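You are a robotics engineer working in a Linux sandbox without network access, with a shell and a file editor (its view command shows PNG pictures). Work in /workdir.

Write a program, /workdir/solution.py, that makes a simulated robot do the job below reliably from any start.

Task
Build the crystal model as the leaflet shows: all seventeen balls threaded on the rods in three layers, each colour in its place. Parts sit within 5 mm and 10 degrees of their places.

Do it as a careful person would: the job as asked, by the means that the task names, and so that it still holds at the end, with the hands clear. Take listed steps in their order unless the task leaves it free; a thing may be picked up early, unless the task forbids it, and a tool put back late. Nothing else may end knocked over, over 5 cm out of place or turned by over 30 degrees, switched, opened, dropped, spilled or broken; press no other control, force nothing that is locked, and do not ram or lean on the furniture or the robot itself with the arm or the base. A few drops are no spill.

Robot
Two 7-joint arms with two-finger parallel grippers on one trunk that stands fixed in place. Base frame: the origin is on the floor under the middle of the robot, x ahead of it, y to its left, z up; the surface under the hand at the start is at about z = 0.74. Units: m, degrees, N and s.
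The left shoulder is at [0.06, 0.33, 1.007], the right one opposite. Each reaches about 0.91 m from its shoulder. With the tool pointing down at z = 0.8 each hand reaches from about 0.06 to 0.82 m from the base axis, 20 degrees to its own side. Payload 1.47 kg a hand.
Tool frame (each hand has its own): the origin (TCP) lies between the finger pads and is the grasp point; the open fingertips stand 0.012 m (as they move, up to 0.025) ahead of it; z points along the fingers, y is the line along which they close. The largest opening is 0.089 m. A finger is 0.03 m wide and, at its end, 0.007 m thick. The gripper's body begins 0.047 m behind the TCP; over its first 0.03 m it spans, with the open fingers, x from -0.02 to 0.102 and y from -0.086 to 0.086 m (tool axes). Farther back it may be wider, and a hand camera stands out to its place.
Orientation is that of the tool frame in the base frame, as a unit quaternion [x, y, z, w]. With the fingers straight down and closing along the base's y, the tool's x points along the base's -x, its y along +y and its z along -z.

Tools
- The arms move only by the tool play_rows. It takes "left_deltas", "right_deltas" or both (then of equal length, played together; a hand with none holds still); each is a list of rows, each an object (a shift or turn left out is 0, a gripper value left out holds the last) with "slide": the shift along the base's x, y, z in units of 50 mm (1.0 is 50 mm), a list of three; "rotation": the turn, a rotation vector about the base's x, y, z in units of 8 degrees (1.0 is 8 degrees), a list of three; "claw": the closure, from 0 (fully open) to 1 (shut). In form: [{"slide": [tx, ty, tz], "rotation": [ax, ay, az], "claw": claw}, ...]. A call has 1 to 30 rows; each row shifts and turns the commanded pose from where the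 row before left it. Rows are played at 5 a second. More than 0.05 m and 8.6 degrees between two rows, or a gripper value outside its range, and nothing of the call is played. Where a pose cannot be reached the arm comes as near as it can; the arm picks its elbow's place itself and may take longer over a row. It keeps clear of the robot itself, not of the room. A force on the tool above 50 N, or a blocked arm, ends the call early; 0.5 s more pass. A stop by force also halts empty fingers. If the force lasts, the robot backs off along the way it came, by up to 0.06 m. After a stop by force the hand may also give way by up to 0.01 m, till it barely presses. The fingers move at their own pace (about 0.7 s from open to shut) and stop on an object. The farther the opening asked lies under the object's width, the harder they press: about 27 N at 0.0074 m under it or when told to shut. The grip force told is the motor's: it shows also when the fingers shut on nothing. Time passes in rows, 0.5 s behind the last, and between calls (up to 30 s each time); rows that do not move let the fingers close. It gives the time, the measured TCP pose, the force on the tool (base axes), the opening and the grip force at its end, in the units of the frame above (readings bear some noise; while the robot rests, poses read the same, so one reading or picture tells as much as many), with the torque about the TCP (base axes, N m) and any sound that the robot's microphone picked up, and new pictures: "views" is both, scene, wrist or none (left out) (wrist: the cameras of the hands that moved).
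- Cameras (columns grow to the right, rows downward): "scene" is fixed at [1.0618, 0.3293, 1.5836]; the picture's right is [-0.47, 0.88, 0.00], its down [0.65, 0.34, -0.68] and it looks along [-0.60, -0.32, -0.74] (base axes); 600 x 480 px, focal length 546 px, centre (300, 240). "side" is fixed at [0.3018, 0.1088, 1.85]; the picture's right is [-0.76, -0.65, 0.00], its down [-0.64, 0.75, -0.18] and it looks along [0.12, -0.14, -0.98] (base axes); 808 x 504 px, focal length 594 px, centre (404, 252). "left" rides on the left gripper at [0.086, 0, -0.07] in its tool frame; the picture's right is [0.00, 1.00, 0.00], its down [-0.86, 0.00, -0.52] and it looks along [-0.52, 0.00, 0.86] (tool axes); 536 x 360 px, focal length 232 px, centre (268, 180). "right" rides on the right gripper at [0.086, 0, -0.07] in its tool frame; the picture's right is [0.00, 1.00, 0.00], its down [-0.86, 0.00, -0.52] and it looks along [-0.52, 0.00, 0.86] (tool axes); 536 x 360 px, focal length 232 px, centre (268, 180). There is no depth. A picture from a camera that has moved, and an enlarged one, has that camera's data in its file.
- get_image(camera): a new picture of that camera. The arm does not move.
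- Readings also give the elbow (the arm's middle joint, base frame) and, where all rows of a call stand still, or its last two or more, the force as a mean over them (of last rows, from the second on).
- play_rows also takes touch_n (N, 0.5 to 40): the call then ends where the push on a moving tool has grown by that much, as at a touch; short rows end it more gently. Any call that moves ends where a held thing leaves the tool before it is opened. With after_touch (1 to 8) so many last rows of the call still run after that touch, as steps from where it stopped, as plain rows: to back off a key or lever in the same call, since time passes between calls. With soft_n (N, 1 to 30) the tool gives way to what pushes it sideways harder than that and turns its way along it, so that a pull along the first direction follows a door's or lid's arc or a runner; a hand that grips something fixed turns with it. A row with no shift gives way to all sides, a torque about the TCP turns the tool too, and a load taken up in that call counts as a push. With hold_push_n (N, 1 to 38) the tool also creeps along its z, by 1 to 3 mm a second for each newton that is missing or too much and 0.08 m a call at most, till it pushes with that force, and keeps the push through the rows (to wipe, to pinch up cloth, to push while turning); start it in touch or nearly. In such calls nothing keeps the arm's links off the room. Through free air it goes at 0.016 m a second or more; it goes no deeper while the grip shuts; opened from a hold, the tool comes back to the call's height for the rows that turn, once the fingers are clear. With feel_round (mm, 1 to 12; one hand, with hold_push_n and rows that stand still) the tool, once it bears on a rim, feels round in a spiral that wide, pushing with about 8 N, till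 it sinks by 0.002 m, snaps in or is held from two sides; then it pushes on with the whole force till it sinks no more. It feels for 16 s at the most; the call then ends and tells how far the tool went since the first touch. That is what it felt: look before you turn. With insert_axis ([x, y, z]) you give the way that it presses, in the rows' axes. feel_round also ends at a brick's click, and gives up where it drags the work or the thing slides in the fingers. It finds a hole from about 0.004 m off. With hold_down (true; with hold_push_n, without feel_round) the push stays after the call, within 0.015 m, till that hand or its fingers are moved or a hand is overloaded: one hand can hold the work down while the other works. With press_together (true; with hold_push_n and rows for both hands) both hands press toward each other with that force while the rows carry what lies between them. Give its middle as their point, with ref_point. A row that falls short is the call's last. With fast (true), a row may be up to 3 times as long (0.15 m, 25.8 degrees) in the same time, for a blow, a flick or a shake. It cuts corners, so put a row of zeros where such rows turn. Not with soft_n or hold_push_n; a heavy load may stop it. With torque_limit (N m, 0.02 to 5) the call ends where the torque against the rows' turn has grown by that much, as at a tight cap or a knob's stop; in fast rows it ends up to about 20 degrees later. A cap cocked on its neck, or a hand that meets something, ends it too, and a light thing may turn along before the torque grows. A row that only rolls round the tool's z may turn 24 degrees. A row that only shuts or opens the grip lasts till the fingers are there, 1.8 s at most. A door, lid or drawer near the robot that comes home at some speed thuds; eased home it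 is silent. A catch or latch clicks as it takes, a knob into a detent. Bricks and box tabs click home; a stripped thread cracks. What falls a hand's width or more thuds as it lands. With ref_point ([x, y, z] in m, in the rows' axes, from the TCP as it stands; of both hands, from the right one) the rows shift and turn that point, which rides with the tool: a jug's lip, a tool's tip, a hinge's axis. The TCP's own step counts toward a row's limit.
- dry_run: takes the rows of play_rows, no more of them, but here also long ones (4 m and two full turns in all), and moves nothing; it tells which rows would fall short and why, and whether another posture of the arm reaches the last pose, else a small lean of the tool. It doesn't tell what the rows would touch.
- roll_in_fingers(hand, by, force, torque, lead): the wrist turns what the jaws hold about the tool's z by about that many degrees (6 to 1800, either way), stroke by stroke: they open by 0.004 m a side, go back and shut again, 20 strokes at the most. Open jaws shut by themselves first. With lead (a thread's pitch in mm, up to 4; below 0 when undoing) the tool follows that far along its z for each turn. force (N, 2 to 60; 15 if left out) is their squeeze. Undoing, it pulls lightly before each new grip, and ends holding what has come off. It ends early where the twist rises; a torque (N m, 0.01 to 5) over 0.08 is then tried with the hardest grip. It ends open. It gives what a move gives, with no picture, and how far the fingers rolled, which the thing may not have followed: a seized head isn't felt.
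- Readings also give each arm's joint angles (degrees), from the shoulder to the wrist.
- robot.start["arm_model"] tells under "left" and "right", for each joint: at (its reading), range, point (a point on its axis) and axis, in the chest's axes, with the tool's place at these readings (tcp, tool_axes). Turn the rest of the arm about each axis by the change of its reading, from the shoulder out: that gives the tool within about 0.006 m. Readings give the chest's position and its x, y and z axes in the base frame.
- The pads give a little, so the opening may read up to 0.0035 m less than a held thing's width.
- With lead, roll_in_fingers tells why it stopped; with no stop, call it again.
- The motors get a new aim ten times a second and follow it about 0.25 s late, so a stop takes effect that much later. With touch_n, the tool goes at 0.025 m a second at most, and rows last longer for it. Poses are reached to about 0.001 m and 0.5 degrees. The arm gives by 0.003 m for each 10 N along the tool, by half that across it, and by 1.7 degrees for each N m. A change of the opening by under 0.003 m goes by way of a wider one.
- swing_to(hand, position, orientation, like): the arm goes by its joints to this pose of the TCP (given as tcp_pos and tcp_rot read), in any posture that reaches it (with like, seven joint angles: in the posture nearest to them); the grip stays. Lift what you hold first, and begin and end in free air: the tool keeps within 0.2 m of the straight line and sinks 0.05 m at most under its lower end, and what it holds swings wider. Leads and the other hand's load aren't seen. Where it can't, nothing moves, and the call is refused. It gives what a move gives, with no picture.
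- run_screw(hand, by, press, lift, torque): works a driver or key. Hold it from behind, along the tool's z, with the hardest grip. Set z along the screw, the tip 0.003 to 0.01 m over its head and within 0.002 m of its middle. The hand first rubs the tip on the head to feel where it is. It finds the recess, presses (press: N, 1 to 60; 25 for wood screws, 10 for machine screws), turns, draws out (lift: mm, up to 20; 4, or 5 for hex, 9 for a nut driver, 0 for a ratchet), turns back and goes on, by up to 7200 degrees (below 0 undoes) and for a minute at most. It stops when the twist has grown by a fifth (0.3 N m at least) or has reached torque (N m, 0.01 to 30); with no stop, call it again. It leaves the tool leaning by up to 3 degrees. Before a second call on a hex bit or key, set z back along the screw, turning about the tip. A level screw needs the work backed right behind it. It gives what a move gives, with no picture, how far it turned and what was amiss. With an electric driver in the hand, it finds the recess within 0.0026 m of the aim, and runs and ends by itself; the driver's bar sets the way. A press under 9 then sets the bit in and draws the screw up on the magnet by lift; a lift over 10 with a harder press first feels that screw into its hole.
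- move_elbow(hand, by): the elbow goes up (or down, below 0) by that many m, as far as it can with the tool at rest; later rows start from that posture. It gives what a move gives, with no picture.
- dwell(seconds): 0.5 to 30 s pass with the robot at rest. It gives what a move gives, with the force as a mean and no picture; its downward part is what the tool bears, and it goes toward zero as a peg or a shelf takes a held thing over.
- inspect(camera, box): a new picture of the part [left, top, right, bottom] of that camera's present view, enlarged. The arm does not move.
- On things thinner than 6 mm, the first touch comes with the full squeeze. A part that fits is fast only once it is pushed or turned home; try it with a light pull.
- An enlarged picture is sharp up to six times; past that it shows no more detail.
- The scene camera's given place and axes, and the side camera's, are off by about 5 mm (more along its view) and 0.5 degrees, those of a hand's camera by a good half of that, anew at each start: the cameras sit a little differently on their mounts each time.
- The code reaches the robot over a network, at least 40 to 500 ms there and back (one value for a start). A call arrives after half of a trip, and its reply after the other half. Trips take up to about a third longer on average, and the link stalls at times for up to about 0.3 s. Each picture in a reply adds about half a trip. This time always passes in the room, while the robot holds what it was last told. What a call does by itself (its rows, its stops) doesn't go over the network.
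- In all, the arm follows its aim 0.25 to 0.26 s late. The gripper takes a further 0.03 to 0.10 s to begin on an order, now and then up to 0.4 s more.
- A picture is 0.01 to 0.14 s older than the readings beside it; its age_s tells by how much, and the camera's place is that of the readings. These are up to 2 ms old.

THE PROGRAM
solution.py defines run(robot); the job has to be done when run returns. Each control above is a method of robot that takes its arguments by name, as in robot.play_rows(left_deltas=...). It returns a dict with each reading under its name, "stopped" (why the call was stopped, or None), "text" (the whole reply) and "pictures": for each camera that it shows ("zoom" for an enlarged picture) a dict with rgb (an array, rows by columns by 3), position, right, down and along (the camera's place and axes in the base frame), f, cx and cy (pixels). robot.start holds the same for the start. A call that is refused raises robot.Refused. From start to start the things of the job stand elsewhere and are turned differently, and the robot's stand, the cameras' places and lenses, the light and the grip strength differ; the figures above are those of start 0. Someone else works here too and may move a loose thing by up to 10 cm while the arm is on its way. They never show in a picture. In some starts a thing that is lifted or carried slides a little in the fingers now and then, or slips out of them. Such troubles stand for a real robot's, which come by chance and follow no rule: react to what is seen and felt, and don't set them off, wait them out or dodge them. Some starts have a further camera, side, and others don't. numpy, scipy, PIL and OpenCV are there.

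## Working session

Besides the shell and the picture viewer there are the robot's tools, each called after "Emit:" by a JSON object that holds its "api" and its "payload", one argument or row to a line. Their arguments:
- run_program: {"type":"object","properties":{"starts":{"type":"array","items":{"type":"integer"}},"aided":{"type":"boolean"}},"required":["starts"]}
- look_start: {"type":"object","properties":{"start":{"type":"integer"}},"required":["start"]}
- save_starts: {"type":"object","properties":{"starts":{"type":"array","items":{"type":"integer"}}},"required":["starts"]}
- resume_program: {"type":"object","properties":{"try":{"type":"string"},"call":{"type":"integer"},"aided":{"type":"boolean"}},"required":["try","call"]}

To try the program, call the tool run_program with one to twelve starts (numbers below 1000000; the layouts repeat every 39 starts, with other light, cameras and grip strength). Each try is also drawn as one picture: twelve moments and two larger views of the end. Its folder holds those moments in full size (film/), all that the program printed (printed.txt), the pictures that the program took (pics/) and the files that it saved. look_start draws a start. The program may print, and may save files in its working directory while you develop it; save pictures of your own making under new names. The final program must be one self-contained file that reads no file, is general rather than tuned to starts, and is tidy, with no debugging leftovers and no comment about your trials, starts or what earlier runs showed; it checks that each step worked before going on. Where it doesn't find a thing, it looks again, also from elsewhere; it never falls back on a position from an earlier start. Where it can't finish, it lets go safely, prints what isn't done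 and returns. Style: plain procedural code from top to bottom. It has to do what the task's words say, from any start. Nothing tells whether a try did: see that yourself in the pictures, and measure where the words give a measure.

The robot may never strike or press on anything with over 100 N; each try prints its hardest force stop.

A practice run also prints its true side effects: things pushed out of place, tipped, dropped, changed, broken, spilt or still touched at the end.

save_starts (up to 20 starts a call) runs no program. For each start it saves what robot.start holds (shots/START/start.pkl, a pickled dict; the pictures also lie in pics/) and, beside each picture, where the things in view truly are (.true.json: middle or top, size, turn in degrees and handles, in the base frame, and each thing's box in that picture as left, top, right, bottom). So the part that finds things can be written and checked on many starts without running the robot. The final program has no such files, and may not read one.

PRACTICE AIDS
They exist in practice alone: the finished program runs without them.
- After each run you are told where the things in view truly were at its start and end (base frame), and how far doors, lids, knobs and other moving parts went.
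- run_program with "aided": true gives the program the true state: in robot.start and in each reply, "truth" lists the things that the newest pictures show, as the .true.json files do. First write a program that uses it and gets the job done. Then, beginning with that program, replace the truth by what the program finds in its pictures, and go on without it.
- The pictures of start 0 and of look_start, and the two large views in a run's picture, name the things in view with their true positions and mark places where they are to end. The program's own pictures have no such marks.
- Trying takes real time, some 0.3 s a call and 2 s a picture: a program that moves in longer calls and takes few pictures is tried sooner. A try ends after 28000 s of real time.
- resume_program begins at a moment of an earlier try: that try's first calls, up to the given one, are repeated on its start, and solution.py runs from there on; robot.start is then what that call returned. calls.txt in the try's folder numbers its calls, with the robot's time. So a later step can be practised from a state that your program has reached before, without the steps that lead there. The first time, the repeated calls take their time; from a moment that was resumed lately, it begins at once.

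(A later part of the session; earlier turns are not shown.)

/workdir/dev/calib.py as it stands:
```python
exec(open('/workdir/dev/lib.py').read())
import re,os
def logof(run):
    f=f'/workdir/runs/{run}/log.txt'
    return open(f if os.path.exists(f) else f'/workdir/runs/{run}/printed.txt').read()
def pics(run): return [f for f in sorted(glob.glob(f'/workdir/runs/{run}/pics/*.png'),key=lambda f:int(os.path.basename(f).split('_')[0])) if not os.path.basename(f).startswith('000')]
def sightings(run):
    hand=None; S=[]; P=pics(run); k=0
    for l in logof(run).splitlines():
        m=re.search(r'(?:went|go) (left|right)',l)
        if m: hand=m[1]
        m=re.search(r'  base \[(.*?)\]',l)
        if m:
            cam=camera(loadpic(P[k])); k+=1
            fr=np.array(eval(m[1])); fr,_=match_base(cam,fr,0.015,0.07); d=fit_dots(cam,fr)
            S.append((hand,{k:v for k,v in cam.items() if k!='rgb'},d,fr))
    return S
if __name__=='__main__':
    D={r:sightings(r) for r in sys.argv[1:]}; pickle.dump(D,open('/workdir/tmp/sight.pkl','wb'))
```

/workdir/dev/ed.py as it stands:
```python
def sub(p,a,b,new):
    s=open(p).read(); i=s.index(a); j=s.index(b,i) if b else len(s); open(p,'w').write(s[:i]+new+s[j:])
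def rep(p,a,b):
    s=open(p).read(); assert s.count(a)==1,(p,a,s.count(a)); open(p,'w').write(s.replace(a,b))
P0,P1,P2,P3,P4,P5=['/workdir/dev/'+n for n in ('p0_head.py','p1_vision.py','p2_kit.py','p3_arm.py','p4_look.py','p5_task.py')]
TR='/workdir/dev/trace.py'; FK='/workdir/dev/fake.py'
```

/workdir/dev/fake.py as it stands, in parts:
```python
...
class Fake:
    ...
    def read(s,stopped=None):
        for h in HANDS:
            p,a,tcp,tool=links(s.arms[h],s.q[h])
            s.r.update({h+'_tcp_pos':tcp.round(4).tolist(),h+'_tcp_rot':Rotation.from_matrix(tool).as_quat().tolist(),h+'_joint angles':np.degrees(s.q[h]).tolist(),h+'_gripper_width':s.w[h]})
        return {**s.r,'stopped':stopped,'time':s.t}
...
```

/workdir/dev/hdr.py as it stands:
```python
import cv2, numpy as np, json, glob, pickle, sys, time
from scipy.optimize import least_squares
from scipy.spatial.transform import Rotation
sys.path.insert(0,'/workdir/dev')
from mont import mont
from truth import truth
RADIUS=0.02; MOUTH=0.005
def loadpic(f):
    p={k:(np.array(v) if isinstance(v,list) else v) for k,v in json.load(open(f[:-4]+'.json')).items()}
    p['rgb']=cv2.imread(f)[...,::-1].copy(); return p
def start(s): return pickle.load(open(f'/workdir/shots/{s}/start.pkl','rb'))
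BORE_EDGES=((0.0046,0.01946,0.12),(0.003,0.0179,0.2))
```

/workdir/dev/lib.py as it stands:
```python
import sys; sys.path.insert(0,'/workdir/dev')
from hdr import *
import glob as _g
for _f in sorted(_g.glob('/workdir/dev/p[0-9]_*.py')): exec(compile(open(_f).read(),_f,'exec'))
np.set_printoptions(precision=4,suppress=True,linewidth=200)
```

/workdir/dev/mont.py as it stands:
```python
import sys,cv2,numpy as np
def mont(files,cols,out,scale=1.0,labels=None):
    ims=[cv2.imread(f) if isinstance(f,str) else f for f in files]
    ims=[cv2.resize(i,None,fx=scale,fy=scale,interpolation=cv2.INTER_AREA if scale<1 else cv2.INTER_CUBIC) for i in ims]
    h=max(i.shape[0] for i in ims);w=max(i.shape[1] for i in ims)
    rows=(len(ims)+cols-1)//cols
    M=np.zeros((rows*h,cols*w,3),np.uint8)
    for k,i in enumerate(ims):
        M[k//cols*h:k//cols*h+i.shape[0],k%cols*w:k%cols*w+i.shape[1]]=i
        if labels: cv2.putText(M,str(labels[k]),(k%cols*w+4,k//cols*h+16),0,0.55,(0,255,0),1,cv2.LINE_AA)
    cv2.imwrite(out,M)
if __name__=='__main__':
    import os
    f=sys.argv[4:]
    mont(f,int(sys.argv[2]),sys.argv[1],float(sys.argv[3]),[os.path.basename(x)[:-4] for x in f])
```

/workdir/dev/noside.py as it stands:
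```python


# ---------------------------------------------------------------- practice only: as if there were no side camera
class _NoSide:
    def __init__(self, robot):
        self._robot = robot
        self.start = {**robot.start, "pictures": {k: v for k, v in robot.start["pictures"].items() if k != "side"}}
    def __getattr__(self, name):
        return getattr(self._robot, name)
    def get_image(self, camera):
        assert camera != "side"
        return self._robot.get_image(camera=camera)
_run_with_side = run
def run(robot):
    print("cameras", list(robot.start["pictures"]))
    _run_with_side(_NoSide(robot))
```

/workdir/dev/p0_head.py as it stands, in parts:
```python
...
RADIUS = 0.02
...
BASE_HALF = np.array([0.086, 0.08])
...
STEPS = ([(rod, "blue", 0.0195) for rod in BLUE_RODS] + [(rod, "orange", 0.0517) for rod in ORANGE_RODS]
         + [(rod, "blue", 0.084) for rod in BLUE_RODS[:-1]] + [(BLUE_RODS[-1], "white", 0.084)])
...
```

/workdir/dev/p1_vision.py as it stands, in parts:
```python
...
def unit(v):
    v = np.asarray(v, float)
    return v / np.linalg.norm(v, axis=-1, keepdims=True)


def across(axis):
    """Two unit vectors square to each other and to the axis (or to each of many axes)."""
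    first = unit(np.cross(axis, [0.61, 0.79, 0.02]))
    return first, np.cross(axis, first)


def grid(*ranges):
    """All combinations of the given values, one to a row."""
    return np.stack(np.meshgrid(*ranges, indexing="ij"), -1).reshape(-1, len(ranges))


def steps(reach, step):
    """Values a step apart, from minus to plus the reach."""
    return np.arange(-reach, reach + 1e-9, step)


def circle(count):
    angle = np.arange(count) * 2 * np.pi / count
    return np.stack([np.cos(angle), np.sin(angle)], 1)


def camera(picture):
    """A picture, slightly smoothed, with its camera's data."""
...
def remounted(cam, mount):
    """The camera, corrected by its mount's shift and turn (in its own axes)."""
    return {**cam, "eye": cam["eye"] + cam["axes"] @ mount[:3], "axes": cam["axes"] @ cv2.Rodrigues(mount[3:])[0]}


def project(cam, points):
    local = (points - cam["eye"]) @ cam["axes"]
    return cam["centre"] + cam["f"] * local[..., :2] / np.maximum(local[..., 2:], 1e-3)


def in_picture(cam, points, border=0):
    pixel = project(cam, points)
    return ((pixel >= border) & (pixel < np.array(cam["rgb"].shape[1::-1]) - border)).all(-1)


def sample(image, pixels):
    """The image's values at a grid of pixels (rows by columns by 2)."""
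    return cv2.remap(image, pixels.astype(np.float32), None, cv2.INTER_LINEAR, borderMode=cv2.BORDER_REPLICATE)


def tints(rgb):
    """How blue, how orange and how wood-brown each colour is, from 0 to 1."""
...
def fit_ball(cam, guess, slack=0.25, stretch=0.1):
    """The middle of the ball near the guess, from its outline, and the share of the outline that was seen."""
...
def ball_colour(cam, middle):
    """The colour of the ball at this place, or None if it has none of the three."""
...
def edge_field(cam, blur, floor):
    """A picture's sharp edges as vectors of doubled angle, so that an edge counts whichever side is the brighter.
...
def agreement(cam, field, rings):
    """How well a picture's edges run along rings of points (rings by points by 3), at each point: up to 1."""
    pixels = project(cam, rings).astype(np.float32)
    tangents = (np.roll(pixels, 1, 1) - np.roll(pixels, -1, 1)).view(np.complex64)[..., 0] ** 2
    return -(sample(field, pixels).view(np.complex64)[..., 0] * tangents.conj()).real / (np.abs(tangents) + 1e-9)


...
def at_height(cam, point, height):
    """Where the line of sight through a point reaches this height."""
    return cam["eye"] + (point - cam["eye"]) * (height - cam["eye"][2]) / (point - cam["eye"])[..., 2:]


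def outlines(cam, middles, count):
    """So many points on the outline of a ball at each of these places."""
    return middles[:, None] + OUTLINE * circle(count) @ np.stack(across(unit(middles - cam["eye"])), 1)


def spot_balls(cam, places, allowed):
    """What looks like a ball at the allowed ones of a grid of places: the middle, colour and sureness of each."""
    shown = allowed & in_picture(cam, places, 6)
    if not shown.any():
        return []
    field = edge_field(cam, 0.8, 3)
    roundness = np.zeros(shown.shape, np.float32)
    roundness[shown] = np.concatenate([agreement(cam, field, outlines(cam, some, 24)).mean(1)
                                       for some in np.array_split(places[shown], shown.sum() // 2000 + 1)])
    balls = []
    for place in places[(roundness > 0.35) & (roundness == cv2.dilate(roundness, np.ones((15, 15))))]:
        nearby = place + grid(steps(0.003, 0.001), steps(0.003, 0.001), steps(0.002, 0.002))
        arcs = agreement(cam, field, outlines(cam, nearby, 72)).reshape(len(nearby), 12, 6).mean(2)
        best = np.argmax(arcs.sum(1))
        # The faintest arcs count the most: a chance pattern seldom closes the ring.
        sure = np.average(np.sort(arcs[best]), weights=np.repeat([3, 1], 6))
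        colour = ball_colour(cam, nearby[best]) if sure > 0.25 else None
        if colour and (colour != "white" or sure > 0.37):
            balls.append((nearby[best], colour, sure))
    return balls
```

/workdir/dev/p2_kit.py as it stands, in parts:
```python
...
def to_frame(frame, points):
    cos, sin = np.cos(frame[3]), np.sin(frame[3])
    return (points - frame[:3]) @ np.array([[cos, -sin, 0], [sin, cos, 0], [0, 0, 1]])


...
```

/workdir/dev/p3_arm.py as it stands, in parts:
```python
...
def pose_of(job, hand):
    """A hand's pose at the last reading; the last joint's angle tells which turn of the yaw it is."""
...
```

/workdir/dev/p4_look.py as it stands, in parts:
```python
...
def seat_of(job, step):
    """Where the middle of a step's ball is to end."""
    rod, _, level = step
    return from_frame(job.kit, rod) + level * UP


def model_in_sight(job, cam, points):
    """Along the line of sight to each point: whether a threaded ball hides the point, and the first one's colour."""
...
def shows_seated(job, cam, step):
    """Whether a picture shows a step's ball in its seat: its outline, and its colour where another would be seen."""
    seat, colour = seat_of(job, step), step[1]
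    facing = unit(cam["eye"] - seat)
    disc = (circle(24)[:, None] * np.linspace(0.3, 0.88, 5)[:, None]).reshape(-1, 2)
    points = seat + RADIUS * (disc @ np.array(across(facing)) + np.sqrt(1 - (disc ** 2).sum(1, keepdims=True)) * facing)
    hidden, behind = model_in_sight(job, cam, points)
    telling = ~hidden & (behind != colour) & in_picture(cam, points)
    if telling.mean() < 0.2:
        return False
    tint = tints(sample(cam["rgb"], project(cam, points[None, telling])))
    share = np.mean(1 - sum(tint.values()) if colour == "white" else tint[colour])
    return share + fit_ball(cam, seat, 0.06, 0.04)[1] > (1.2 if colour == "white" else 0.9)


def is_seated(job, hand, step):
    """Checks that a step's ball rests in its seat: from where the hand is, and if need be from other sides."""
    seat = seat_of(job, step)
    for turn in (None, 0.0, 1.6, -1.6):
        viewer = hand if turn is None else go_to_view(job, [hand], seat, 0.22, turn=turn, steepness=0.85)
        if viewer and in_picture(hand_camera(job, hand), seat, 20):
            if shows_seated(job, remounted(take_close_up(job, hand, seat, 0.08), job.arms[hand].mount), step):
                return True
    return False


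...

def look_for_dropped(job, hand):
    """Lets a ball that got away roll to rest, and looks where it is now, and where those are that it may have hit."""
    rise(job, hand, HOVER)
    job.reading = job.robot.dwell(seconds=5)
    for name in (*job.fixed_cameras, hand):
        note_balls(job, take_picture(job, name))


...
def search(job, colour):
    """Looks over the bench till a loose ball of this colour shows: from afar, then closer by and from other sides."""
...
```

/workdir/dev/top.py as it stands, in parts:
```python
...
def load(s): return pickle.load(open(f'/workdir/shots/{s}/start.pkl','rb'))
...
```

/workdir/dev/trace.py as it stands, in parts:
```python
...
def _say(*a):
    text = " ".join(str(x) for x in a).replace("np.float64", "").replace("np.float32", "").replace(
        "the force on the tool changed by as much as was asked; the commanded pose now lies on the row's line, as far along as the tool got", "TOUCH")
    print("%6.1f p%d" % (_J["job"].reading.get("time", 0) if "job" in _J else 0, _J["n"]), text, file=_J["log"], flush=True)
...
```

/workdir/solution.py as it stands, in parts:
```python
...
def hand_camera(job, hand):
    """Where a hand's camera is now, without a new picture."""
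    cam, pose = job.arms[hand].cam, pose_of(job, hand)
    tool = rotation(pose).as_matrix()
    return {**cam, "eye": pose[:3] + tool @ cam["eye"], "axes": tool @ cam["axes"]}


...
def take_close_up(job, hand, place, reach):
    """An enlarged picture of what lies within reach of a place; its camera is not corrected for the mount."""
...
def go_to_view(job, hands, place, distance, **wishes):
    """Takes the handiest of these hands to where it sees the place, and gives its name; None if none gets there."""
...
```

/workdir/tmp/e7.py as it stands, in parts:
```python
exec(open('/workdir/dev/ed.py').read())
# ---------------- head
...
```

View /workdir/runs/016_start833253/pics/567_zoom.png

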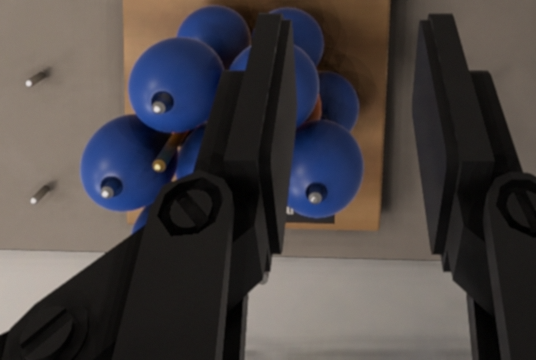

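```bash
cd /workdir && cat > tmp/drops.py <<'EOF'
import glob,re,os
for d in sorted(glob.glob('/workdir/runs/01[1-9]_*')):
    f=d+'/log.txt'
    if not os.path.exists(f): continue
    L=open(f).read().splitlines()
    for i,l in enumerate(L):
        if 'DROPPED' in l:
            grip=[x for x in L[:i] if 'fingers 0.028' in x][-1]
            hand=[x for x in L[:i] if 'in hand' in x][-1]
            stop=[x for x in L[max(0,i-6):i] if 'left the tool' in x]
            plan=[x for x in L[:i] if ' plan ' in x][-1]
            t0=float(grip.split()[0]); 
            g=eval(re.search(r'at (\[.*?\])',grip)[1])
            s=stop[-1] if stop else None
            at=eval(re.search(r'at (\[.*?\])',s)[1]) if s else None
            aim=eval(re.search(r'aim (\[.*?\])',s)[1]) if s else None
            import numpy as np
            print(os.path.basename(d), 'dt %.1f'%(float(s.split()[0])-t0) if s else 'no stop', re.search(r'in hand (.*) w',hand)[1][:70], 'moved %.3f left %.3f'%(np.linalg.norm(np.subtract(at[:3],g)),np.linalg.norm(np.subtract(at[:2],aim[:2]))) if s else '', at and at[3:5])
EOF
python3 tmp/drops.py
cat > tmp/slides.py <<'EOF'
import glob,re,os,numpy as np
for d in sorted(glob.glob('/workdir/runs/01[1-9]_*')):
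    f=d+'/log.txt'
    if not os.path.exists(f): continue
    out=[]
    for l in open(f):
        m=re.search(r"in hand \('?\w+'?, (\[.*?\]), .*was (\[.*?\])",l)
        if m:
            a,b=map(np.array,map(eval,m.groups()))
            if np.linalg.norm(a-b)>3.2: out.append(((a-b)[[0,2]].round(1).tolist()))
    n=open(f).read().count('DROPPED')
    if out or n: print(os.path.basename(d),n,out)
EOF
python3 tmp/slides.py
```

```text
011_start102 dt 3.6 ('white', [-0.0, 0.0, 9.5], None) was [-0.0, 0.0, 9.5] moved 0.050 left 0.293 [-0.0, -0.0]
013_start221 dt 7.1 ('blue', [-0.1, 0.0, 9.1], [0.03, -0.01, -1.0]) was [-0.0, 0.0, 9.5] moved 0.318 left 0.146 [1.0, -1.0]
014_start1016 dt 4.5 ('blue', [-1.5, 0.3, 10.1], [0.01, -0.01, -1.0]) was [-0.0, 0.0, 9.5] moved 0.118 left 0.199 [0.0, 0.0]
014_start1016 dt 6.2 ('blue', [-1.7, -0.2, 9.7], [0.02, 0.02, -1.0]) was [-0.0, 0.0, 9.5] moved 0.324 left 0.150 [-0.0, 1.0]
014_start230 dt 5.1 ('blue', [-1.0, 0.1, 10.7], [0.01, 0.01, -1.0]) was [-0.0, 0.0, 9.5] moved 0.163 left 0.186 [-0.0, 0.0]
016_start330333 dt 3.8 ('white', [-0.8, 0.0, 6.7], None) was [-2.3, 0.0, 12.5] moved 0.049 left 0.405 [11.0, -3.0]
016_start330333 dt 5.4 ('orange', [-0.4, -0.0, 15.8], [-0.0, 0.01, -1.0]) was [-0.0, 0.0, 15. moved 0.209 left 0.164 [-0.0, 0.0]
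016_start40963 no stop None was [-0.0, 0.0, 9.5]  None
016_start833253 dt 3.6 ('blue', [-2.3, 0.0, 15.5], None) was [-2.3, 0.0, 15.5] moved 0.047 left 0.266 [-5.0, -11.0]
016_start833253 dt 5.3 ('blue', [0.8, 0.0, 16.2], [0.04, 0.01, -1.0]) was [-0.0, 0.0, 15.5] moved 0.175 left 0.208 [0.0, -1.0]
016_start833253 dt 3.7 ('white', [-0.0, 0.0, 9.5], None) was [-0.0, 0.0, 9.5] moved 0.050 left 0.169 [0.0, 0.0]
016_start833253 dt 5.1 ('white', [-4.8, 0.0, 13.1], [0.41, -0.0, -0.91]) was [-4.6, 0.0, 12.5 moved 0.160 left 0.112 [0.0, -24.0]
016_start951838 dt 5.7 ('blue', [-4.1, -0.0, 12.3], [0.21, -0.02, -0.98]) was [-2.3, 0.0, 12. moved 0.189 left 0.027 [1.0, -13.0]
016_start951838 no stop None was [-0.0, 0.0, 15.5]  None
016_start951838 dt 5.6 ('blue', [-2.2, -0.2, 12.0], [0.21, 0.03, -0.98]) was [-2.3, 0.0, 12.5 moved 0.194 left 0.159 [4.0, -10.0]
011_start102 1 [[6.7, 7.4]]
011_start119 0 [[0.3, 6.4]]
013_start164 0 [[-2.4, 2.7]]
013_start218 0 [[-2.5, 3.1]]
013_start221 1 []
014_start1016 2 []
014_start227 0 [[-3.3, -2.0]]
014_start230 1 []
016_start330333 2 [[1.5, -5.8]]
016_start40963 1 []
016_start833253 4 [[-2.1, 2.9], [0.9, 4.0]]
016_start951838 3 []
```

```bash
cd /workdir && cat > dev/seatset.py <<'EOF'
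exec(open('/workdir/dev/calib.py').read().split("if __name__")[0])
from multiprocessing import Pool
def parts(job,cam,step):
    seat,colour=seat_of(job,step),step[1]
    facing=unit(cam["eye"]-seat)
    disc=(circle(24)[:,None]*np.linspace(0.3,0.88,5)[:,None]).reshape(-1,2)
    points=seat+RADIUS*(disc@np.array(across(facing))+np.sqrt(1-(disc**2).sum(1,keepdims=True))*facing)
    hidden,behind=model_in_sight(job,cam,points)
    ok=~hidden&in_picture(cam,points)
    rgb=sample(cam["rgb"],project(cam,points[None]))[0]
    return dict(ok=ok,behind=behind,rgb=rgb,ring=fit_ball(cam,seat,0.06,0.04)[1],median=np.median(cam["rgb"][::8,::8]),inpic=bool(in_picture(cam,seat,0)),colour=colour)
def one(run):
    out=[]
    rec=pickle.load(open(f'/workdir/runs/{run}/rec.pkl','rb')); P=pics(run)
    res=re.findall(r'seated (True|False)',logof(run))
    S=[r for r in rec if r[0]=='seat']
    if len(S)!=len(res): return out
    for (_,n,hand,k,kit,mount),r in zip(S,res):
        f=P[n-1]
        if 'zoom' not in f: continue
        cam=remounted(camera(loadpic(f)),mount)
        job=SimpleNamespace(kit=kit,built=STEPS[:k])
        truthy=(r=='True') and not (run=='016_start833253' and k==16)
        out.append(dict(parts(job,cam,STEPS[k]),label=truthy,f=f,k=k,own=True))
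        job=SimpleNamespace(kit=kit,built=STEPS[:k+truthy])
        for j in range(k+1,17):
            if j<7 or (k>=6 and j<10) or (k>=9):
                out.append(dict(parts(job,cam,STEPS[j]),label=False,f=f,k=j,own=False))
    return out
if __name__=='__main__':
    runs=[os.path.basename(os.path.dirname(f)) for f in sorted(glob.glob('/workdir/runs/01[1-9]_*/rec.pkl'))]
    with Pool(6) as p: D=sum(p.map(one,runs),[])
    pickle.dump(D,open('/workdir/tmp/seatset.pkl','wb')); print(len(runs),len(D))
EOF
nproc; time python3 dev/seatset.py
cat > tmp/seat2.py <<'EOF'
exec(open('/workdir/dev/lib.py').read())
D=pickle.load(open('/workdir/tmp/seatset.pkl','rb'))
def old(d):
    t=d['ok']&(d['behind']!=d['colour'])
    if t.mean()<0.2 or not d['inpic']: return None
    tint=tints(d['rgb'][t]); return np.mean(1-sum(tint.values()) if d['colour']=='white' else tint[d['colour']])
for name,ks in (('bottom',range(7)),('orange',range(7,10)),('top',range(10,16)),('white',[16])):
    for lab in (True,False):
        v=[(old(d),d['ring']) for d in D if d['k'] in ks and d['label']==lab]
        v=np.array([x for x in v if x[0] is not None],float)
        q=[0,1,5,50] if lab else [50,95,99,100]
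        print(name,lab,len(v),'share',np.percentile(v[:,0],q).round(2),'ring',np.percentile(v[:,1],q).round(2),'sum',np.percentile(v.sum(1),q).round(2))
EOF
python3 tmp/seat2.py
```

```text
2
54 3856
bottom True 378 share [0.56 0.62 0.65 0.89] ring [0.4  0.47 0.54 0.75] sum [1.08 1.18 1.31 1.56]
bottom False 1143 share [0.09 0.13 0.15 0.2 ] ring [0.32 0.47 0.51 0.57] sum [0.41 0.58 0.62 0.69]
orange True 159 share [0.72 0.74 0.77 0.92] ring [0.39 0.46 0.55 0.78] sum [1.27 1.34 1.45 1.68]
orange False 324 share [0.03 0.09 0.13 0.16] ring [0.29 0.42 0.46 0.49] sum [0.32 0.44 0.47 0.53]
top True 312 share [0.78 0.8  0.83 0.89] ring [0.46 0.5  0.6  0.79] sum [1.34 1.38 1.48 1.68]
top False 1105 share [0.   0.02 0.03 0.05] ring [0.29 0.43 0.49 0.51] sum [0.29 0.44 0.49 0.52]
white True 51 share [0.96 0.96 0.97 0.97] ring [0.58 0.6  0.67 0.75] sum [1.56 1.57 1.64 1.72]
white False 369 share [0.69 0.99 1.   1.  ] ring [0.25 0.41 0.46 0.51] sum [0.97 1.3  1.41 1.49]
real	0m56.859s
user	1m15.911s
sys	0m2.343s
```

```bash
cd /workdir && cat > tmp/seat3.py <<'EOF'
exec(open('/workdir/dev/lib.py').read())
D=[d for d in pickle.load(open('/workdir/tmp/seatset.pkl','rb')) if d['k']==16 and d['inpic']]
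def new(d,lim):
    t=d['ok']&np.isin(d['behind'].astype(str),['blue','orange'])
    if t.mean()<0.2: return None
    rgb=d['rgb'][t]; tint=tints(rgb)
    return np.mean((1-sum(tint.values()))*(rgb.mean(-1)>lim*d['median'])),t.mean()
for lab in (True,False):
    S=[d for d in D if d['label']==lab]
    if lab:
        b=np.array([[np.percentile(d['rgb'][d['ok']].mean(-1),[5,50]).tolist()+[d['median']]] for d in S])[:,0]
        print('white 5%/50% brightness, median',np.percentile(b,[0,50,100],axis=0))
    for lim in (0.5,0.8,1.0):
        v=[(new(d,lim),d['ring']) for d in S]
        n=sum(x[0] is None for x in v)
        v=np.array([(*x[0],x[1]) for x in v if x[0] is not None])
        q=[0,1,5,50] if lab else [50,95,99,100]
        print(lab,lim,len(v),'untelling',n,'share',np.percentile(v[:,0],q).round(2),'telling',np.percentile(v[:,1],[0,50]).round(2),'sum',np.percentile(v[:,0]+v[:,2],q).round(2))
for d in D:
    if '833253/pics/567' in d['f']: print([new(d,l) for l in (0.5,0.8,1)],d['ring'],d['median'],np.percentile(d['rgb'].mean(-1),[5,50,95]))
EOF
python3 tmp/seat3.py
```

```text
white 5%/50% brightness, median [[ 32.8469 108.106   78.3099]
 [ 53.0772 132.9455 102.5363]
 [ 71.1611 166.6912 130.9448]]
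True 0.5 14 untelling 37 share [0.68 0.68 0.69 0.95] telling [0.2  0.55] sum [1.36 1.36 1.38 1.75]
True 0.8 14 untelling 37 share [0.45 0.46 0.51 0.85] telling [0.2  0.55] sum [1.14 1.15 1.2  1.65]
True 1.0 14 untelling 37 share [0.29 0.3  0.35 0.73] telling [0.2  0.55] sum [0.99 1.   1.04 1.53]
False 0.5 178 untelling 191 share [0.14 0.26 0.4  0.58] telling [0.2  0.39] sum [0.41 0.6  0.7  0.86]
False 0.8 178 untelling 191 share [0.04 0.13 0.16 0.17] telling [0.2  0.39] sum [0.29 0.44 0.51 0.57]
False 1.0 178 untelling 191 share [0.   0.06 0.1  0.12] telling [0.2  0.39] sum [0.26 0.39 0.47 0.56]
[None, None, None] 0.2916666666666667 54.81047 [  5.5187  43.5156 150.4541]
```

```bash
cd /workdir && python3 - <<'EOF'
s=open('dev/seatset.py').read()
s=s.replace('''    return dict(ok=ok,''','''    if "field" not in cam: cam["field"]=edge_field(cam,0.8,3)
    nearby=seat+grid(steps(0.002,0.001),steps(0.002,0.001),steps(0.001,0.001))
    arcs=agreement(cam,cam["field"],outlines(cam,nearby,72)).reshape(len(nearby),12,6).mean(2)
    best=np.argmax(arcs.sum(1))
    foot=at_height(cam,points,job.kit[2]); onbase=(np.abs(to_frame(job.kit,foot)[:,:2])<BASE_HALF).all(1)
    return dict(arcs=arcs[best],onbase=onbase,ok=ok,''')
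open('dev/seatset.py','w').write(s)
EOF
time python3 dev/seatset.py
cat > tmp/seat4.py <<'EOF'
exec(open('/workdir/dev/lib.py').read())
A=[d for d in pickle.load(open('/workdir/tmp/seatset.pkl','rb')) if d['inpic']]
def share(d,lim=0.5):
    t=d['ok']&(d['behind']!=d['colour'])
    if t.mean()<0.2: return None
    rgb=d['rgb'][t]; tint=tints(rgb)
    return np.mean((1-sum(tint.values()))*(rgb.mean(-1)>lim*d['median']) if d['colour']=='white' else tint[d['colour']])
for name,ks in (('bottom',range(7)),('orange',range(7,10)),('top',range(10,16)),('white',[16])):
    for lab in (True,False):
        v=[(share(d),d['ring'],d['arcs'].mean(),np.average(np.sort(d['arcs']),weights=np.repeat([3,1],6))) for d in A if d['k'] in ks and d['label']==lab]
        v=np.array([x for x in v if x[0] is not None],float)
        q=[0,1,5,50] if lab else [50,95,99,100]
        print(name,lab,len(v),'share',np.percentile(v[:,0],q).round(2),'mean',np.percentile(v[:,2],q).round(2),'sure',np.percentile(v[:,3],q).round(2),'sh+mean',np.percentile(v[:,0]+v[:,2],q).round(2))
EOF
python3 tmp/seat4.py
```

```text
54 3856
bottom True 378 share [0.56 0.62 0.65 0.89] mean [0.47 0.56 0.66 0.81] sure [0.28 0.42 0.53 0.75] sh+mean [1.1  1.18 1.36 1.71]
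bottom False 1143 share [0.09 0.13 0.15 0.2 ] mean [0.15 0.32 0.38 0.44] sure [0.01 0.2  0.24 0.31] sh+mean [0.24 0.42 0.47 0.55]
orange True 159 share [0.72 0.74 0.77 0.92] mean [0.6  0.62 0.66 0.78] sure [0.48 0.49 0.54 0.71] sh+mean [1.33 1.46 1.52 1.69]
orange False 324 share [0.03 0.09 0.13 0.16] mean [0.12 0.39 0.5  0.55] sure [-0.01  0.23  0.35  0.43] sh+mean [0.16 0.44 0.53 0.58]
top True 312 share [0.78 0.8  0.83 0.89] mean [0.7  0.75 0.78 0.86] sure [0.57 0.67 0.71 0.82] sh+mean [1.48 1.58 1.64 1.74]
top False 1105 share [0.   0.02 0.03 0.05] mean [0.12 0.31 0.36 0.39] sure [-0.01  0.18  0.23  0.27] sh+mean [0.12 0.32 0.37 0.4 ]
white True 51 share [0.88 0.88 0.9  0.93] mean [0.7  0.72 0.76 0.79] sure [0.6  0.64 0.67 0.72] sh+mean [1.65 1.65 1.67 1.72]
white False 369 share [0.48 0.93 0.98 0.99] mean [0.13 0.29 0.37 0.46] sure [-0.02  0.17  0.25  0.3 ] sh+mean [0.6  1.17 1.25 1.39]
real	1m22.526s
user	1m56.149s
sys	0m8.263s
```

```bash
cd /workdir && for s in 598939 462078 833253; do echo == $s; grep -E "=== step|STOP|threaded|put down|DROPPED" runs/016_start$s/log.txt | awk '/=== step/{st=$0; next} /threaded True/{if(p)print; p=0; next} {if(st){print st; st=""}; print; p=1}' | sed -e 's/stopped in row//; s/(left hand)://; s/(right hand)://; s/the commanded pose is now the measured one//' | cut -c1-175 | head -42; done
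```

```text
== 598939
 164.1 p34 === step 4 blue [0.0, -0.041] known 12
 176.3 p37 threaded False [0.3, -0.3, 0.1] [-0.0, -0.0, -0.4]
 176.3 p37 put down
 190.9 p37     STOP right  11  TOUCH at [0.4544, -0.0738, 0.7708, -31.0, -32.0, 132.0] aim [0.4543, -0.0747, 0.7673, -31.0, -32.0, 132.0] F [-0.4, 0.2, 0.6] w 0.0389
 216.7 p41 threaded True [0.4, -0.5, 0.1] [0.1, 0.2, -0.4]
 271.1 p52 === step 7 orange [0.012, 0.02] known 10
 295.3 p56     STOP left  7  TOUCH at [0.6421, -0.0104, 0.9047, 7.0, -10.0, 210.0] aim [0.6419, -0.0102, 0.899, 8.0, -10.0, 210.0] F [-0.4, 1.5, -0.1] w 0.0389
 302.3 p57     STOP left  7  TOUCH at [0.6422, -0.0101, 0.9036, 8.0, -9.0, 210.0] aim [0.642, -0.0103, 0.8989, 8.0, -9.0, 210.0] F [-1.4, 0.6, -0.3] w 0.0389
 304.9 p57 threaded True [0.2, 0.0, 0.0] [0.5, 0.4, 0.4]
 304.9 p58 === step 8 orange [0.012, -0.02] known 9
 337.2 p64     STOP left  7  TOUCH at [0.6383, -0.0434, 0.898, -26.0, -15.0, 117.0] aim [0.6382, -0.0429, 0.8926, -26.0, -15.0, 117.0] F [0.7, 0.8, 0.3] w 0.0389
 346.0 p65 threaded True [0.1, 0.0, -0.0] [0.5, 0.5, 0.4]
 372.7 p71 === step 10 blue [0.0, 0.0] known 7
 394.4 p75     STOP right  8  TOUCH at [0.6302, -0.0305, 0.9038, 1.0, -2.0, 138.0] aim [0.6302, -0.0306, 0.8976, 1.0, -2.0, 138.0] F [0.1, -0.2, -0.8] w 0.0393
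 397.1 p75 threaded True [0.4, -0.4, 0.1] [-0.0, 0.1, -0.4]
 455.0 p86 === step 13 blue [0.0, 0.041] known 4
 477.8 p90     STOP left  7  TOUCH at [0.6318, 0.0102, 0.8963, -2.0, 1.0, 121.0] aim [0.6308, 0.0113, 0.8921, -3.0, 1.0, 121.0] F [-0.6, 0.8, -0.2] w 0.0393
 480.4 p90 threaded True [0.6, -0.1, 0.0] [0.8, 0.2, 0.4]
 480.4 p91 === step 14 blue [0.0, -0.041] known 3
 505.4 p95     STOP left  7  TOUCH at [0.6315, -0.071, 0.9013, 1.0, -12.0, 185.0] aim [0.6315, -0.0709, 0.8967, 1.0, -12.0, 185.0] F [-1.9, 2.2, -0.9] w 0.0394
 508.1 p95 threaded True [0.6, -0.0, 0.0] [0.8, 0.1, 0.4]
 508.1 p96 === step 15 blue [-0.036, 0.02] known 2
 526.5 p101 threaded False [0.6, -0.0, 0.0] [0.8, 0.1, 0.4]
 526.5 p101 put down
 536.9 p101     STOP left  10  TOUCH at [0.4036, 0.0143, 0.7701, 14.0, -15.0, 218.0] aim [0.4033, 0.014, 0.7666, 14.0, -15.0, 218.0] F [0.6, -0.3, 0.9] w 0.0393
 539.6 p101 === step 15 blue [-0.036, 0.02] known 2
 563.4 p107     STOP left  6  TOUCH at [0.5873, -0.0096, 0.8984, 1.0, -31.0, 188.0] aim [0.5877, -0.01, 0.895, 1.0, -31.0, 188.0] F [-0.6, 0.7, -1.1] w 0.0393
 570.4 p108     STOP left  6  TOUCH at [0.5874, -0.01, 0.8986, 1.0, -31.0, 187.0] aim [0.5877, -0.01, 0.895, 1.0, -31.0, 188.0] F [-0.7, 0.5, 0.4] w 0.0393
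 577.2 p109     STOP left  6  TOUCH at [0.5888, -0.0103, 0.9, 1.0, -31.0, 187.0] aim [0.5892, -0.01, 0.895, 1.0, -31.0, 188.0] F [-0.7, 0.1, 0.3] w 0.0393
 588.7 p110 threaded True [0.3, -0.2, -0.2] [0.4, 0.2, 0.4]
== 462078
  55.1 p14 === step 0 blue [0.0, 0.0] known 18
  66.5 p17 threaded False [0.0, 0.0, 0.0] [-0.5, 0.2, -0.4]
  66.5 p17 put down
  74.9 p17     STOP right  11  TOUCH at [0.6256, -0.2501, 0.7784, -1.0, 20.0, 178.0] aim [0.6254, -0.2497, 0.7755, -1.0, 20.0, 178.0] F [-1.2, 0.2, 0.0] w 0.0387
  96.8 p21 threaded True [-0.0, 0.1, -0.0] [-0.6, 0.2, -0.4]
 117.0 p27 === step 2 blue [0.036, -0.02] known 16
 136.2 p31     STOP right  7  TOUCH at [0.6164, -0.0996, 0.8973, 1.0, -1.0, 183.0] aim [0.6153, -0.1003, 0.892, 1.0, -1.0, 182.0] F [0.8, -0.3, -0.8] w 0.0396
 146.1 p32 threaded True [0.3, -0.1, 0.1] [-0.3, 0.2, -0.4]
 210.8 p48 === step 6 blue [-0.036, -0.02] known 12
 233.0 p52     STOP right  7  TOUCH at [0.5453, -0.0994, 0.8974, 0.0, -1.0, 245.0] aim [0.5443, -0.0997, 0.8922, -0.0, -2.0, 245.0] F [0.1, -0.1, -0.5] w 0.0392
 235.1 p52 threaded True [0.5, 0.2, 0.2] [0.4, 0.2, -0.4]
 281.1 p63 === step 9 orange [-0.024, 0.0] known 9
 297.6 p67     STOP right  7  TOUCH at [0.5571, -0.0798, 0.9027, 20.0, -14.0, 237.0] aim [0.5555, -0.0807, 0.8963, 19.0, -14.0, 237.0] F [-0.6, 0.1, -0.3] w 0.0397
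 307.8 p68 threaded True [0.7, -0.1, 0.3] [0.3, 0.6, -0.4]
 365.5 p80 === step 12 blue [0.036, -0.02] known 6
 383.4 p84     STOP left  8  TOUCH at [0.6163, -0.1015, 0.9025, -2.0, -11.0, 162.0] aim [0.6165, -0.101, 0.8963, -2.0, -11.0, 162.0] F [-0.8, 0.9, 0.5] w 0.0396
 392.4 p85 threaded True [0.2, 0.1, -0.0] [0.7, -0.3, 0.4]
 392.4 p86 === step 13 blue [0.0, 0.041] known 5
 410.0 p90     STOP left  8  TOUCH at [0.5823, -0.0413, 0.8987, -2.0, -0.0, 125.0] aim [0.5817, -0.0407, 0.8936, -1.0, -0.0, 125.0] F [-0.9, -0.5, 0.1] w 0.0398
 412.3 p90 threaded True [0.5, 0.0, 0.0] [0.9, -0.5, 0.4]
 434.2 p96 === step 15 blue [-0.036, 0.02] known 3
 460.7 p100     STOP left  6  TOUCH at [0.5494, -0.0526, 0.8985, -14.0, 8.0, 241.0] aim [0.5499, -0.0515, 0.8939, -14.0, 8.0, 241.0] F [0.6, -1.0, 0.0] w 0.0395
 462.8 p100 threaded True [0.1, 0.2, 0.1] [0.6, -0.8, 0.4]
== 833253
  58.1 p14 === step 0 blue [0.0, 0.0] known 16
  72.2 p17 put down
  73.4 p17     STOP left  1  the held thing left the tool;  at [0.6932, 0.0418, 0.8303, -5.0, -11.0, 156.0] aim [0.5423, 0.2607, 0.8339, -6.0, -10.0, 152.0] F [-0.8, -0.2, -0.
  73.4 p17 DROPPED left [0.6932, 0.0418, 0.8303, -5.0, -11.0, 156.0]
  80.4 p19 === step 0 blue [0.0, 0.0] known 16
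  91.2 p22 threaded False [0.0, 0.0, 0.0] [-0.4, 0.3, 0.3]
  91.2 p22 put down
 100.2 p22     STOP left  12  TOUCH at [0.5563, 0.2588, 0.7794, -0.0, 28.0, 182.0] aim [0.5551, 0.2605, 0.7759, -0.0, 28.0, 182.0] F [-0.3, 0.4, -0.1] w 0.0392
 102.5 p22 === step 0 blue [0.0, 0.0] known 16
 119.5 p25     STOP left  8  the held thing left the tool;  at [0.5718, 0.2277, 0.8691, 0.0, -1.0, 251.0] aim [0.579, 0.0196, 0.9203, 1.0, -2.0, 229.0] F [-0.8, -1.7, -0.4] w 
 119.5 p25 threaded False [0.0, 0.0, 0.0] [-0.4, 0.3, 0.3]
 119.5 p25 DROPPED left [0.5718, 0.2277, 0.8691, 0.0, -1.0, 251.0]
 142.4 p31 === step 0 blue [0.0, 0.0] known 20
 155.4 p35     STOP left  4  TOUCH at [0.6727, 0.0485, 0.7864, 0.0, -0.0, 156.0] aim [0.6716, 0.0487, 0.7778, -0.0, -0.0, 155.0] F [-0.9, 0.8, 0.1] w 0.054
 177.9 p39 threaded True [-0.2, -0.0, -0.0] [-0.6, 0.3, 0.3]
 277.7 p62 === step 5 blue [-0.036, 0.02] known 15
 308.1 p66     STOP right  7  TOUCH at [0.5462, 0.0403, 0.8988, -2.0, 1.0, 128.0] aim [0.5467, 0.0396, 0.8935, -2.0, 1.0, 127.0] F [-0.1, -1.0, -0.3] w 0.0395
 315.2 p67     STOP right  7  TOUCH at [0.5467, 0.0396, 0.8988, -3.0, 1.0, 128.0] aim [0.5467, 0.0396, 0.8935, -3.0, 1.0, 127.0] F [-2.5, -0.7, 0.6] w 0.0395
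 324.0 p68     STOP right  7  TOUCH at [0.5489, 0.0402, 0.9016, -4.0, 0.0, 127.0] aim [0.5481, 0.0399, 0.8936, -4.0, 0.0, 127.0] F [-0.6, -0.9, 0.6] w 0.0395
 331.6 p69 threaded True [-0.4, 0.2, -0.0] [0.1, -0.1, -0.3]
 331.6 p70 === step 6 blue [-0.036, -0.02] known 14
 347.4 p73 put down
 348.6 p73     STOP left  1  the held thing left the tool;  at [0.339, 0.1737, 0.8199, 0.0, 0.0, 190.0] aim [0.4105, 0.0204, 0.8198, -0.0, 0.0, 189.0] F [-0.7, 0.4, 0.5] w 0.0
 348.6 p73 DROPPED left [0.339, 0.1737, 0.8199, 0.0, 0.0, 190.0]
 376.7 p79 threaded True [0.3, 0.2, -0.0] [-0.3, 0.0, 0.3]
 376.7 p80 === step 7 orange [0.012, 0.02] known 14
 394.4 p85 threaded False [0.3, 0.2, -0.0] [-0.3, 0.0, 0.3]
 394.4 p85 put down
 404.4 p85     STOP left  12  TOUCH at [0.4101, 0.0193, 0.7707, 8.0, -6.0, 218.0] aim [0.4099, 0.0192, 0.7673, 8.0, -6.0, 219.0] F [-0.4, 0.2, 0.4] w 0.0389
 428.7 p89 threaded True [0.3, 0.1, -0.1] [-0.5, 0.0, 0.3]
 586.1 p121 === step 14 blue [0.0, -0.041] known 7
 599.7 p124 put down
 607.1 p124     STOP left  9  TOUCH at [0.5488, 0.2626, 0.7797, 0.0, 10.0, 192.0] aim [0.5483, 0.261, 0.7763, 0.0, 10.0, 192.0] F [0.5, 0.4, 1.0] w 0.0392
 609.5 p124 === step 14 blue [0.0, -0.041] known 7
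 619.4 p127 put down
 626.8 p127     STOP left  10  TOUCH at [0.545, 0.2608, 0.7784, 0.0, 10.0, 192.0] aim [0.5461, 0.2606, 0.775, 0.0, 10.0, 192.0] F [0.2, 0.5, 0.9] w 0.0391
 629.1 p127 === step 14 blue [0.0, -0.041] known 7
 640.8 p130 put down
 649.0 p130     STOP left  11  TOUCH at [0.5499, 0.2608, 0.779, -2.0, 20.0, 182.0] aim [0.5498, 0.2609, 0.7751, -2.0, 20.0, 182.0] F [0.0, -0.5, -0.4] w 0.0389
 673.3 p134 threaded True [0.3, -0.1, -0.1] [-0.6, 0.2, 0.3]
 673.3 p135 === step 15 blue [-0.036, 0.02] known 6
 684.6 p138 put down
```

```bash
cd /workdir && cp dev/p[0-9]_*.py bak/ && python3 - <<'EOF'
exec(open('dev/ed.py').read())
rep(P1,'''def spot_balls(cam, places, allowed):''','''def trace_outline(cam, field, place):
    """The ball's middle near this place whose outline a picture's edges follow best, and how surely (up to 1)."""
    nearby = place + grid(steps(0.003, 0.001), steps(0.003, 0.001), steps(0.002, 0.002))
    arcs = agreement(cam, field, outlines(cam, nearby, 72)).reshape(len(nearby), 12, 6).mean(2)
    best = np.argmax(arcs.sum(1))
    # The faintest arcs count the most: a chance pattern seldom closes the ring.
    return nearby[best], np.average(np.sort(arcs[best]), weights=np.repeat([3, 1], 6))


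def spot_balls(cam, places, allowed):''')
sub(P1,'''        nearby = place + grid(steps(0.003, 0.001), steps(0.003, 0.001), steps(0.002, 0.002))
        arcs''','''    return balls''','''        middle, sure = trace_outline(cam, field, place)
        colour = ball_colour(cam, middle) if sure > 0.25 else None
        if colour and (colour != "white" or sure > 0.37):
            balls.append((middle, colour, sure))
''')
sub(P4,'''    tint = tints(sample(cam["rgb"], project(cam, points[None, telling])))''','''

def is_seated''','''    colours = sample(cam["rgb"], project(cam, points[None, telling]))
    tint = tints(colours)
    tint["white"] = (1 - sum(tint.values())) * (colours.mean(2) > 0.5 * np.median(cam["rgb"]))
    return tint[colour].mean() > 0.5 and trace_outline(cam, edge_field(cam, 0.8, 3), seat)[1] > 0.45
''')
rep(P5,'''        look_for_dropped(job, hand)
        return fit and is_seated(job, hand, step)
''','''        # A ball that slips out right over its rod may thread itself.
        over_rod = np.linalg.norm((pose_of(job, hand)[:3] - seat_of(job, step))[:2]) < 0.04
        look_for_dropped(job, hand)
        return fit and over_rod and is_seated(job, hand, step)
''')
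EOF
diff <(cat bak/p[0-9]_*.py) <(cat dev/p[0-9]_*.py)
python3 - <<'EOF'
s=open('/workdir/dev/seatset.py').read()
s=s.replace("nearby=seat+grid(steps(0.002,0.001),steps(0.002,0.001),steps(0.001,0.001))","nearby=seat+grid(steps(0.003,0.001),steps(0.003,0.001),steps(0.002,0.002))")
s=s.replace("return dict(arcs=","return dict(verdict=bool(in_picture(cam,seat,0) and shows_seated(job,cam,step)),arcs=")
open('/workdir/dev/seatset.py','w').write(s)
EOF
time python3 dev/seatset.py; python3 tmp/seat4.py; python3 - <<'EOF'
import pickle,numpy as np
D=pickle.load(open('/workdir/tmp/seatset.pkl','rb'))
from collections import Counter
print(Counter((d['colour'],d['label'],d['verdict']) for d in D))
for d in D:
    if d['label']!=d['verdict']: print(d['f'][14:],d['k'],d['label'],round(np.average(np.sort(d['arcs']),weights=np.repeat([3,1],6)),2))
EOF
```

```text
287a288,296
> def trace_outline(cam, field, place):
>     """The ball's middle near this place whose outline a picture's edges follow best, and how surely (up to 1)."""
>     nearby = place + grid(steps(0.003, 0.001), steps(0.003, 0.001), steps(0.002, 0.002))
>     arcs = agreement(cam, field, outlines(cam, nearby, 72)).reshape(len(nearby), 12, 6).mean(2)
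>     best = np.argmax(arcs.sum(1))
>     # The faintest arcs count the most: a chance pattern seldom closes the ring.
>     return nearby[best], np.average(np.sort(arcs[best]), weights=np.repeat([3, 1], 6))
> 
> 
299,304c308,309
<         nearby = place + grid(steps(0.003, 0.001), steps(0.003, 0.001), steps(0.002, 0.002))
<         arcs = agreement(cam, field, outlines(cam, nearby, 72)).reshape(len(nearby), 12, 6).mean(2)
<         best = np.argmax(arcs.sum(1))
<         # The faintest arcs count the most: a chance pattern seldom closes the ring.
<         sure = np.average(np.sort(arcs[best]), weights=np.repeat([3, 1], 6))
<         colour = ball_colour(cam, nearby[best]) if sure > 0.25 else None
---
>         middle, sure = trace_outline(cam, field, place)
>         colour = ball_colour(cam, middle) if sure > 0.25 else None
306c311
<             balls.append((nearby[best], colour, sure))
---
>             balls.append((middle, colour, sure))
898,900c903,906
<     tint = tints(sample(cam["rgb"], project(cam, points[None, telling])))
<     share = np.mean(1 - sum(tint.values()) if colour == "white" else tint[colour])
<     return share + fit_ball(cam, seat, 0.06, 0.04)[1] > (1.2 if colour == "white" else 0.9)
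---
>     colours = sample(cam["rgb"], project(cam, points[None, telling]))
>     tint = tints(colours)
>     tint["white"] = (1 - sum(tint.values())) * (colours.mean(2) > 0.5 * np.median(cam["rgb"]))
>     return tint[colour].mean() > 0.5 and trace_outline(cam, edge_field(cam, 0.8, 3), seat)[1] > 0.45
1292a1299,1300
>         # A ball that slips out right over its rod may thread itself.
>         over_rod = np.linalg.norm((pose_of(job, hand)[:3] - seat_of(job, step))[:2]) < 0.04
1294c1302
<         return fit and is_seated(job, hand, step)
---
>         return fit and over_rod and is_seated(job, hand, step)
54 3856
bottom True 378 share [0.56 0.62 0.65 0.89] mean [0.48 0.57 0.66 0.81] sure [0.28 0.43 0.53 0.75] sh+mean [1.1  1.19 1.35 1.72]
bottom False 1143 share [0.09 0.13 0.15 0.2 ] mean [0.17 0.36 0.43 0.5 ] sure [0.03 0.22 0.29 0.38] sh+mean [0.26 0.46 0.52 0.6 ]
orange True 159 share [0.72 0.74 0.77 0.92] mean [0.62 0.62 0.67 0.78] sure [0.49 0.5  0.56 0.71] sh+mean [1.36 1.46 1.52 1.7 ]
orange False 324 share [0.03 0.09 0.13 0.16] mean [0.17 0.39 0.5  0.56] sure [0.03 0.24 0.36 0.43] sh+mean [0.2  0.45 0.52 0.58]
top True 312 share [0.78 0.8  0.83 0.89] mean [0.69 0.76 0.79 0.87] sure [0.57 0.67 0.72 0.83] sh+mean [1.47 1.59 1.64 1.75]
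top False 1105 share [0.   0.02 0.03 0.05] mean [0.14 0.34 0.39 0.41] sure [0.01 0.21 0.27 0.31] sh+mean [0.14 0.35 0.39 0.42]
white True 51 share [0.88 0.88 0.9  0.93] mean [0.69 0.72 0.76 0.79] sure [0.61 0.63 0.68 0.72] sh+mean [1.64 1.64 1.68 1.72]
white False 369 share [0.48 0.93 0.98 0.99] mean [0.16 0.33 0.38 0.47] sure [-0.    0.19  0.27  0.33] sh+mean [0.62 1.18 1.26 1.4 ]
Counter({('blue', False, False): 2262, ('blue', True, True): 682, ('white', False, False): 370, ('orange', False, False): 324, ('orange', True, True): 159, ('white', True, True): 51, ('blue', True, False): 8})
011_start102/pics/077_zoom.png 0 True 0.43
012_start166/pics/062_zoom.png 0 True 0.35
012_start168/pics/123_zoom.png 3 True 0.28
013_start222/pics/131_zoom.png 3 True 0.43
016_start322157/pics/140_zoom.png 4 True 0.44
016_start837145/pics/066_zoom.png 0 True 0.4
016_start949425/pics/221_zoom.png 6 True 0.44
016_start951838/pics/174_zoom.png 3 True 0.35
real	2m14.167s
user	3m10.553s
sys	0m13.422s
```

```bash
cd /workdir/runs && python3 ../dev/mont.py ../tmp/m.png 4 0.6 011_start102/pics/077_zoom.png 012_start166/pics/062_zoom.png 012_start168/pics/123_zoom.png 013_start222/pics/131_zoom.png 016_start322157/pics/140_zoom.png 016_start837145/pics/066_zoom.png 016_start949425/pics/221_zoom.png 016_start951838/pics/174_zoom.png
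```

```text
(no output)
```

View /workdir/tmp/m.png

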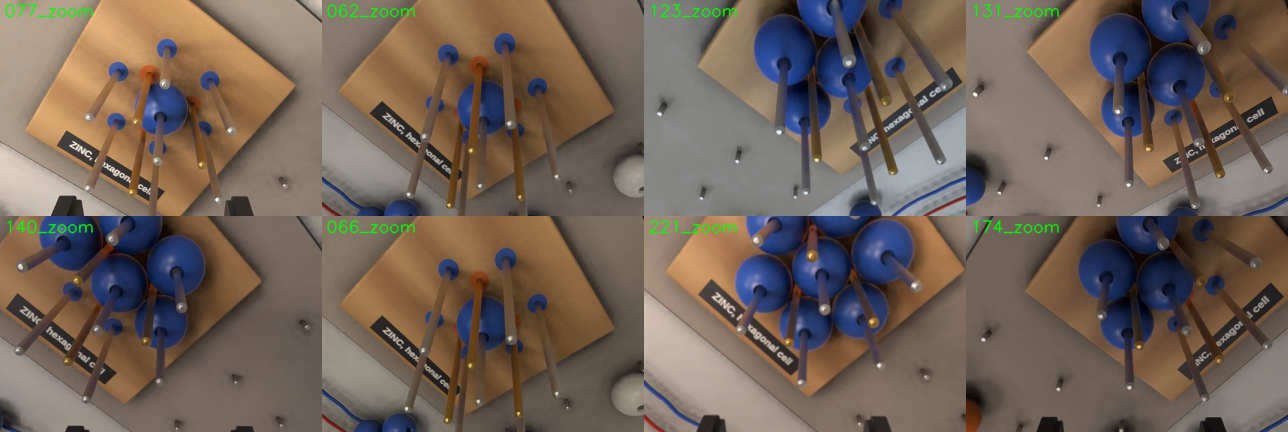

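```bash
cd /workdir && python3 - <<'EOF'
exec(open('dev/ed.py').read())
rep(P4,'''    return tint[colour].mean() > 0.5 and trace_outline(cam, edge_field(cam, 0.8, 3), seat)[1] > 0.45
''','''    # The bench is pale too, so a white ball needs the plainer outline.
    needed = 0.45 if colour == "white" else 0.25
    return tint[colour].mean() > 0.5 and trace_outline(cam, edge_field(cam, 0.8, 3), seat)[1] > needed
''')
EOF
cat > dev/allviews.py <<'EOF'


# ---------------------------------------------------------------- practice only: every view of every seat
_is_seated = is_seated
def is_seated(job, hand, step):
    first = _is_seated(job, hand, step)
    seat, k, out = seat_of(job, step), len(job.built), []
    for turn in (0.0, 1.6, -1.6):
        viewer = go_to_view(job, [hand], seat, 0.22, turn=turn, steepness=0.85)
        if viewer and in_picture(hand_camera(job, hand), seat, 20):
            cam = remounted(take_close_up(job, hand, seat, 0.08), job.arms[hand].mount)
            here = bool(shows_seated(job, cam, step)), round(float(trace_outline(cam, edge_field(cam, 0.8, 3), seat)[1]), 2)
            job.built.append(step)
            empty = k < 16 and bool(shows_seated(job, cam, STEPS[k + 1]))
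            job.built.pop()
            out.append((*here, "FALSEPOS" if empty else ""))
        else:
            out.append(None)
    _say("VIEWS", k, first, out)
    return first
EOF
cat dev/p[0-9]_*.py dev/trace.py dev/noside.py dev/allviews.py > solution.py && python3 -c "import ast; ast.parse(open('solution.py').read())" && wc -l solution.py
```

```text
1476 solution.py
```

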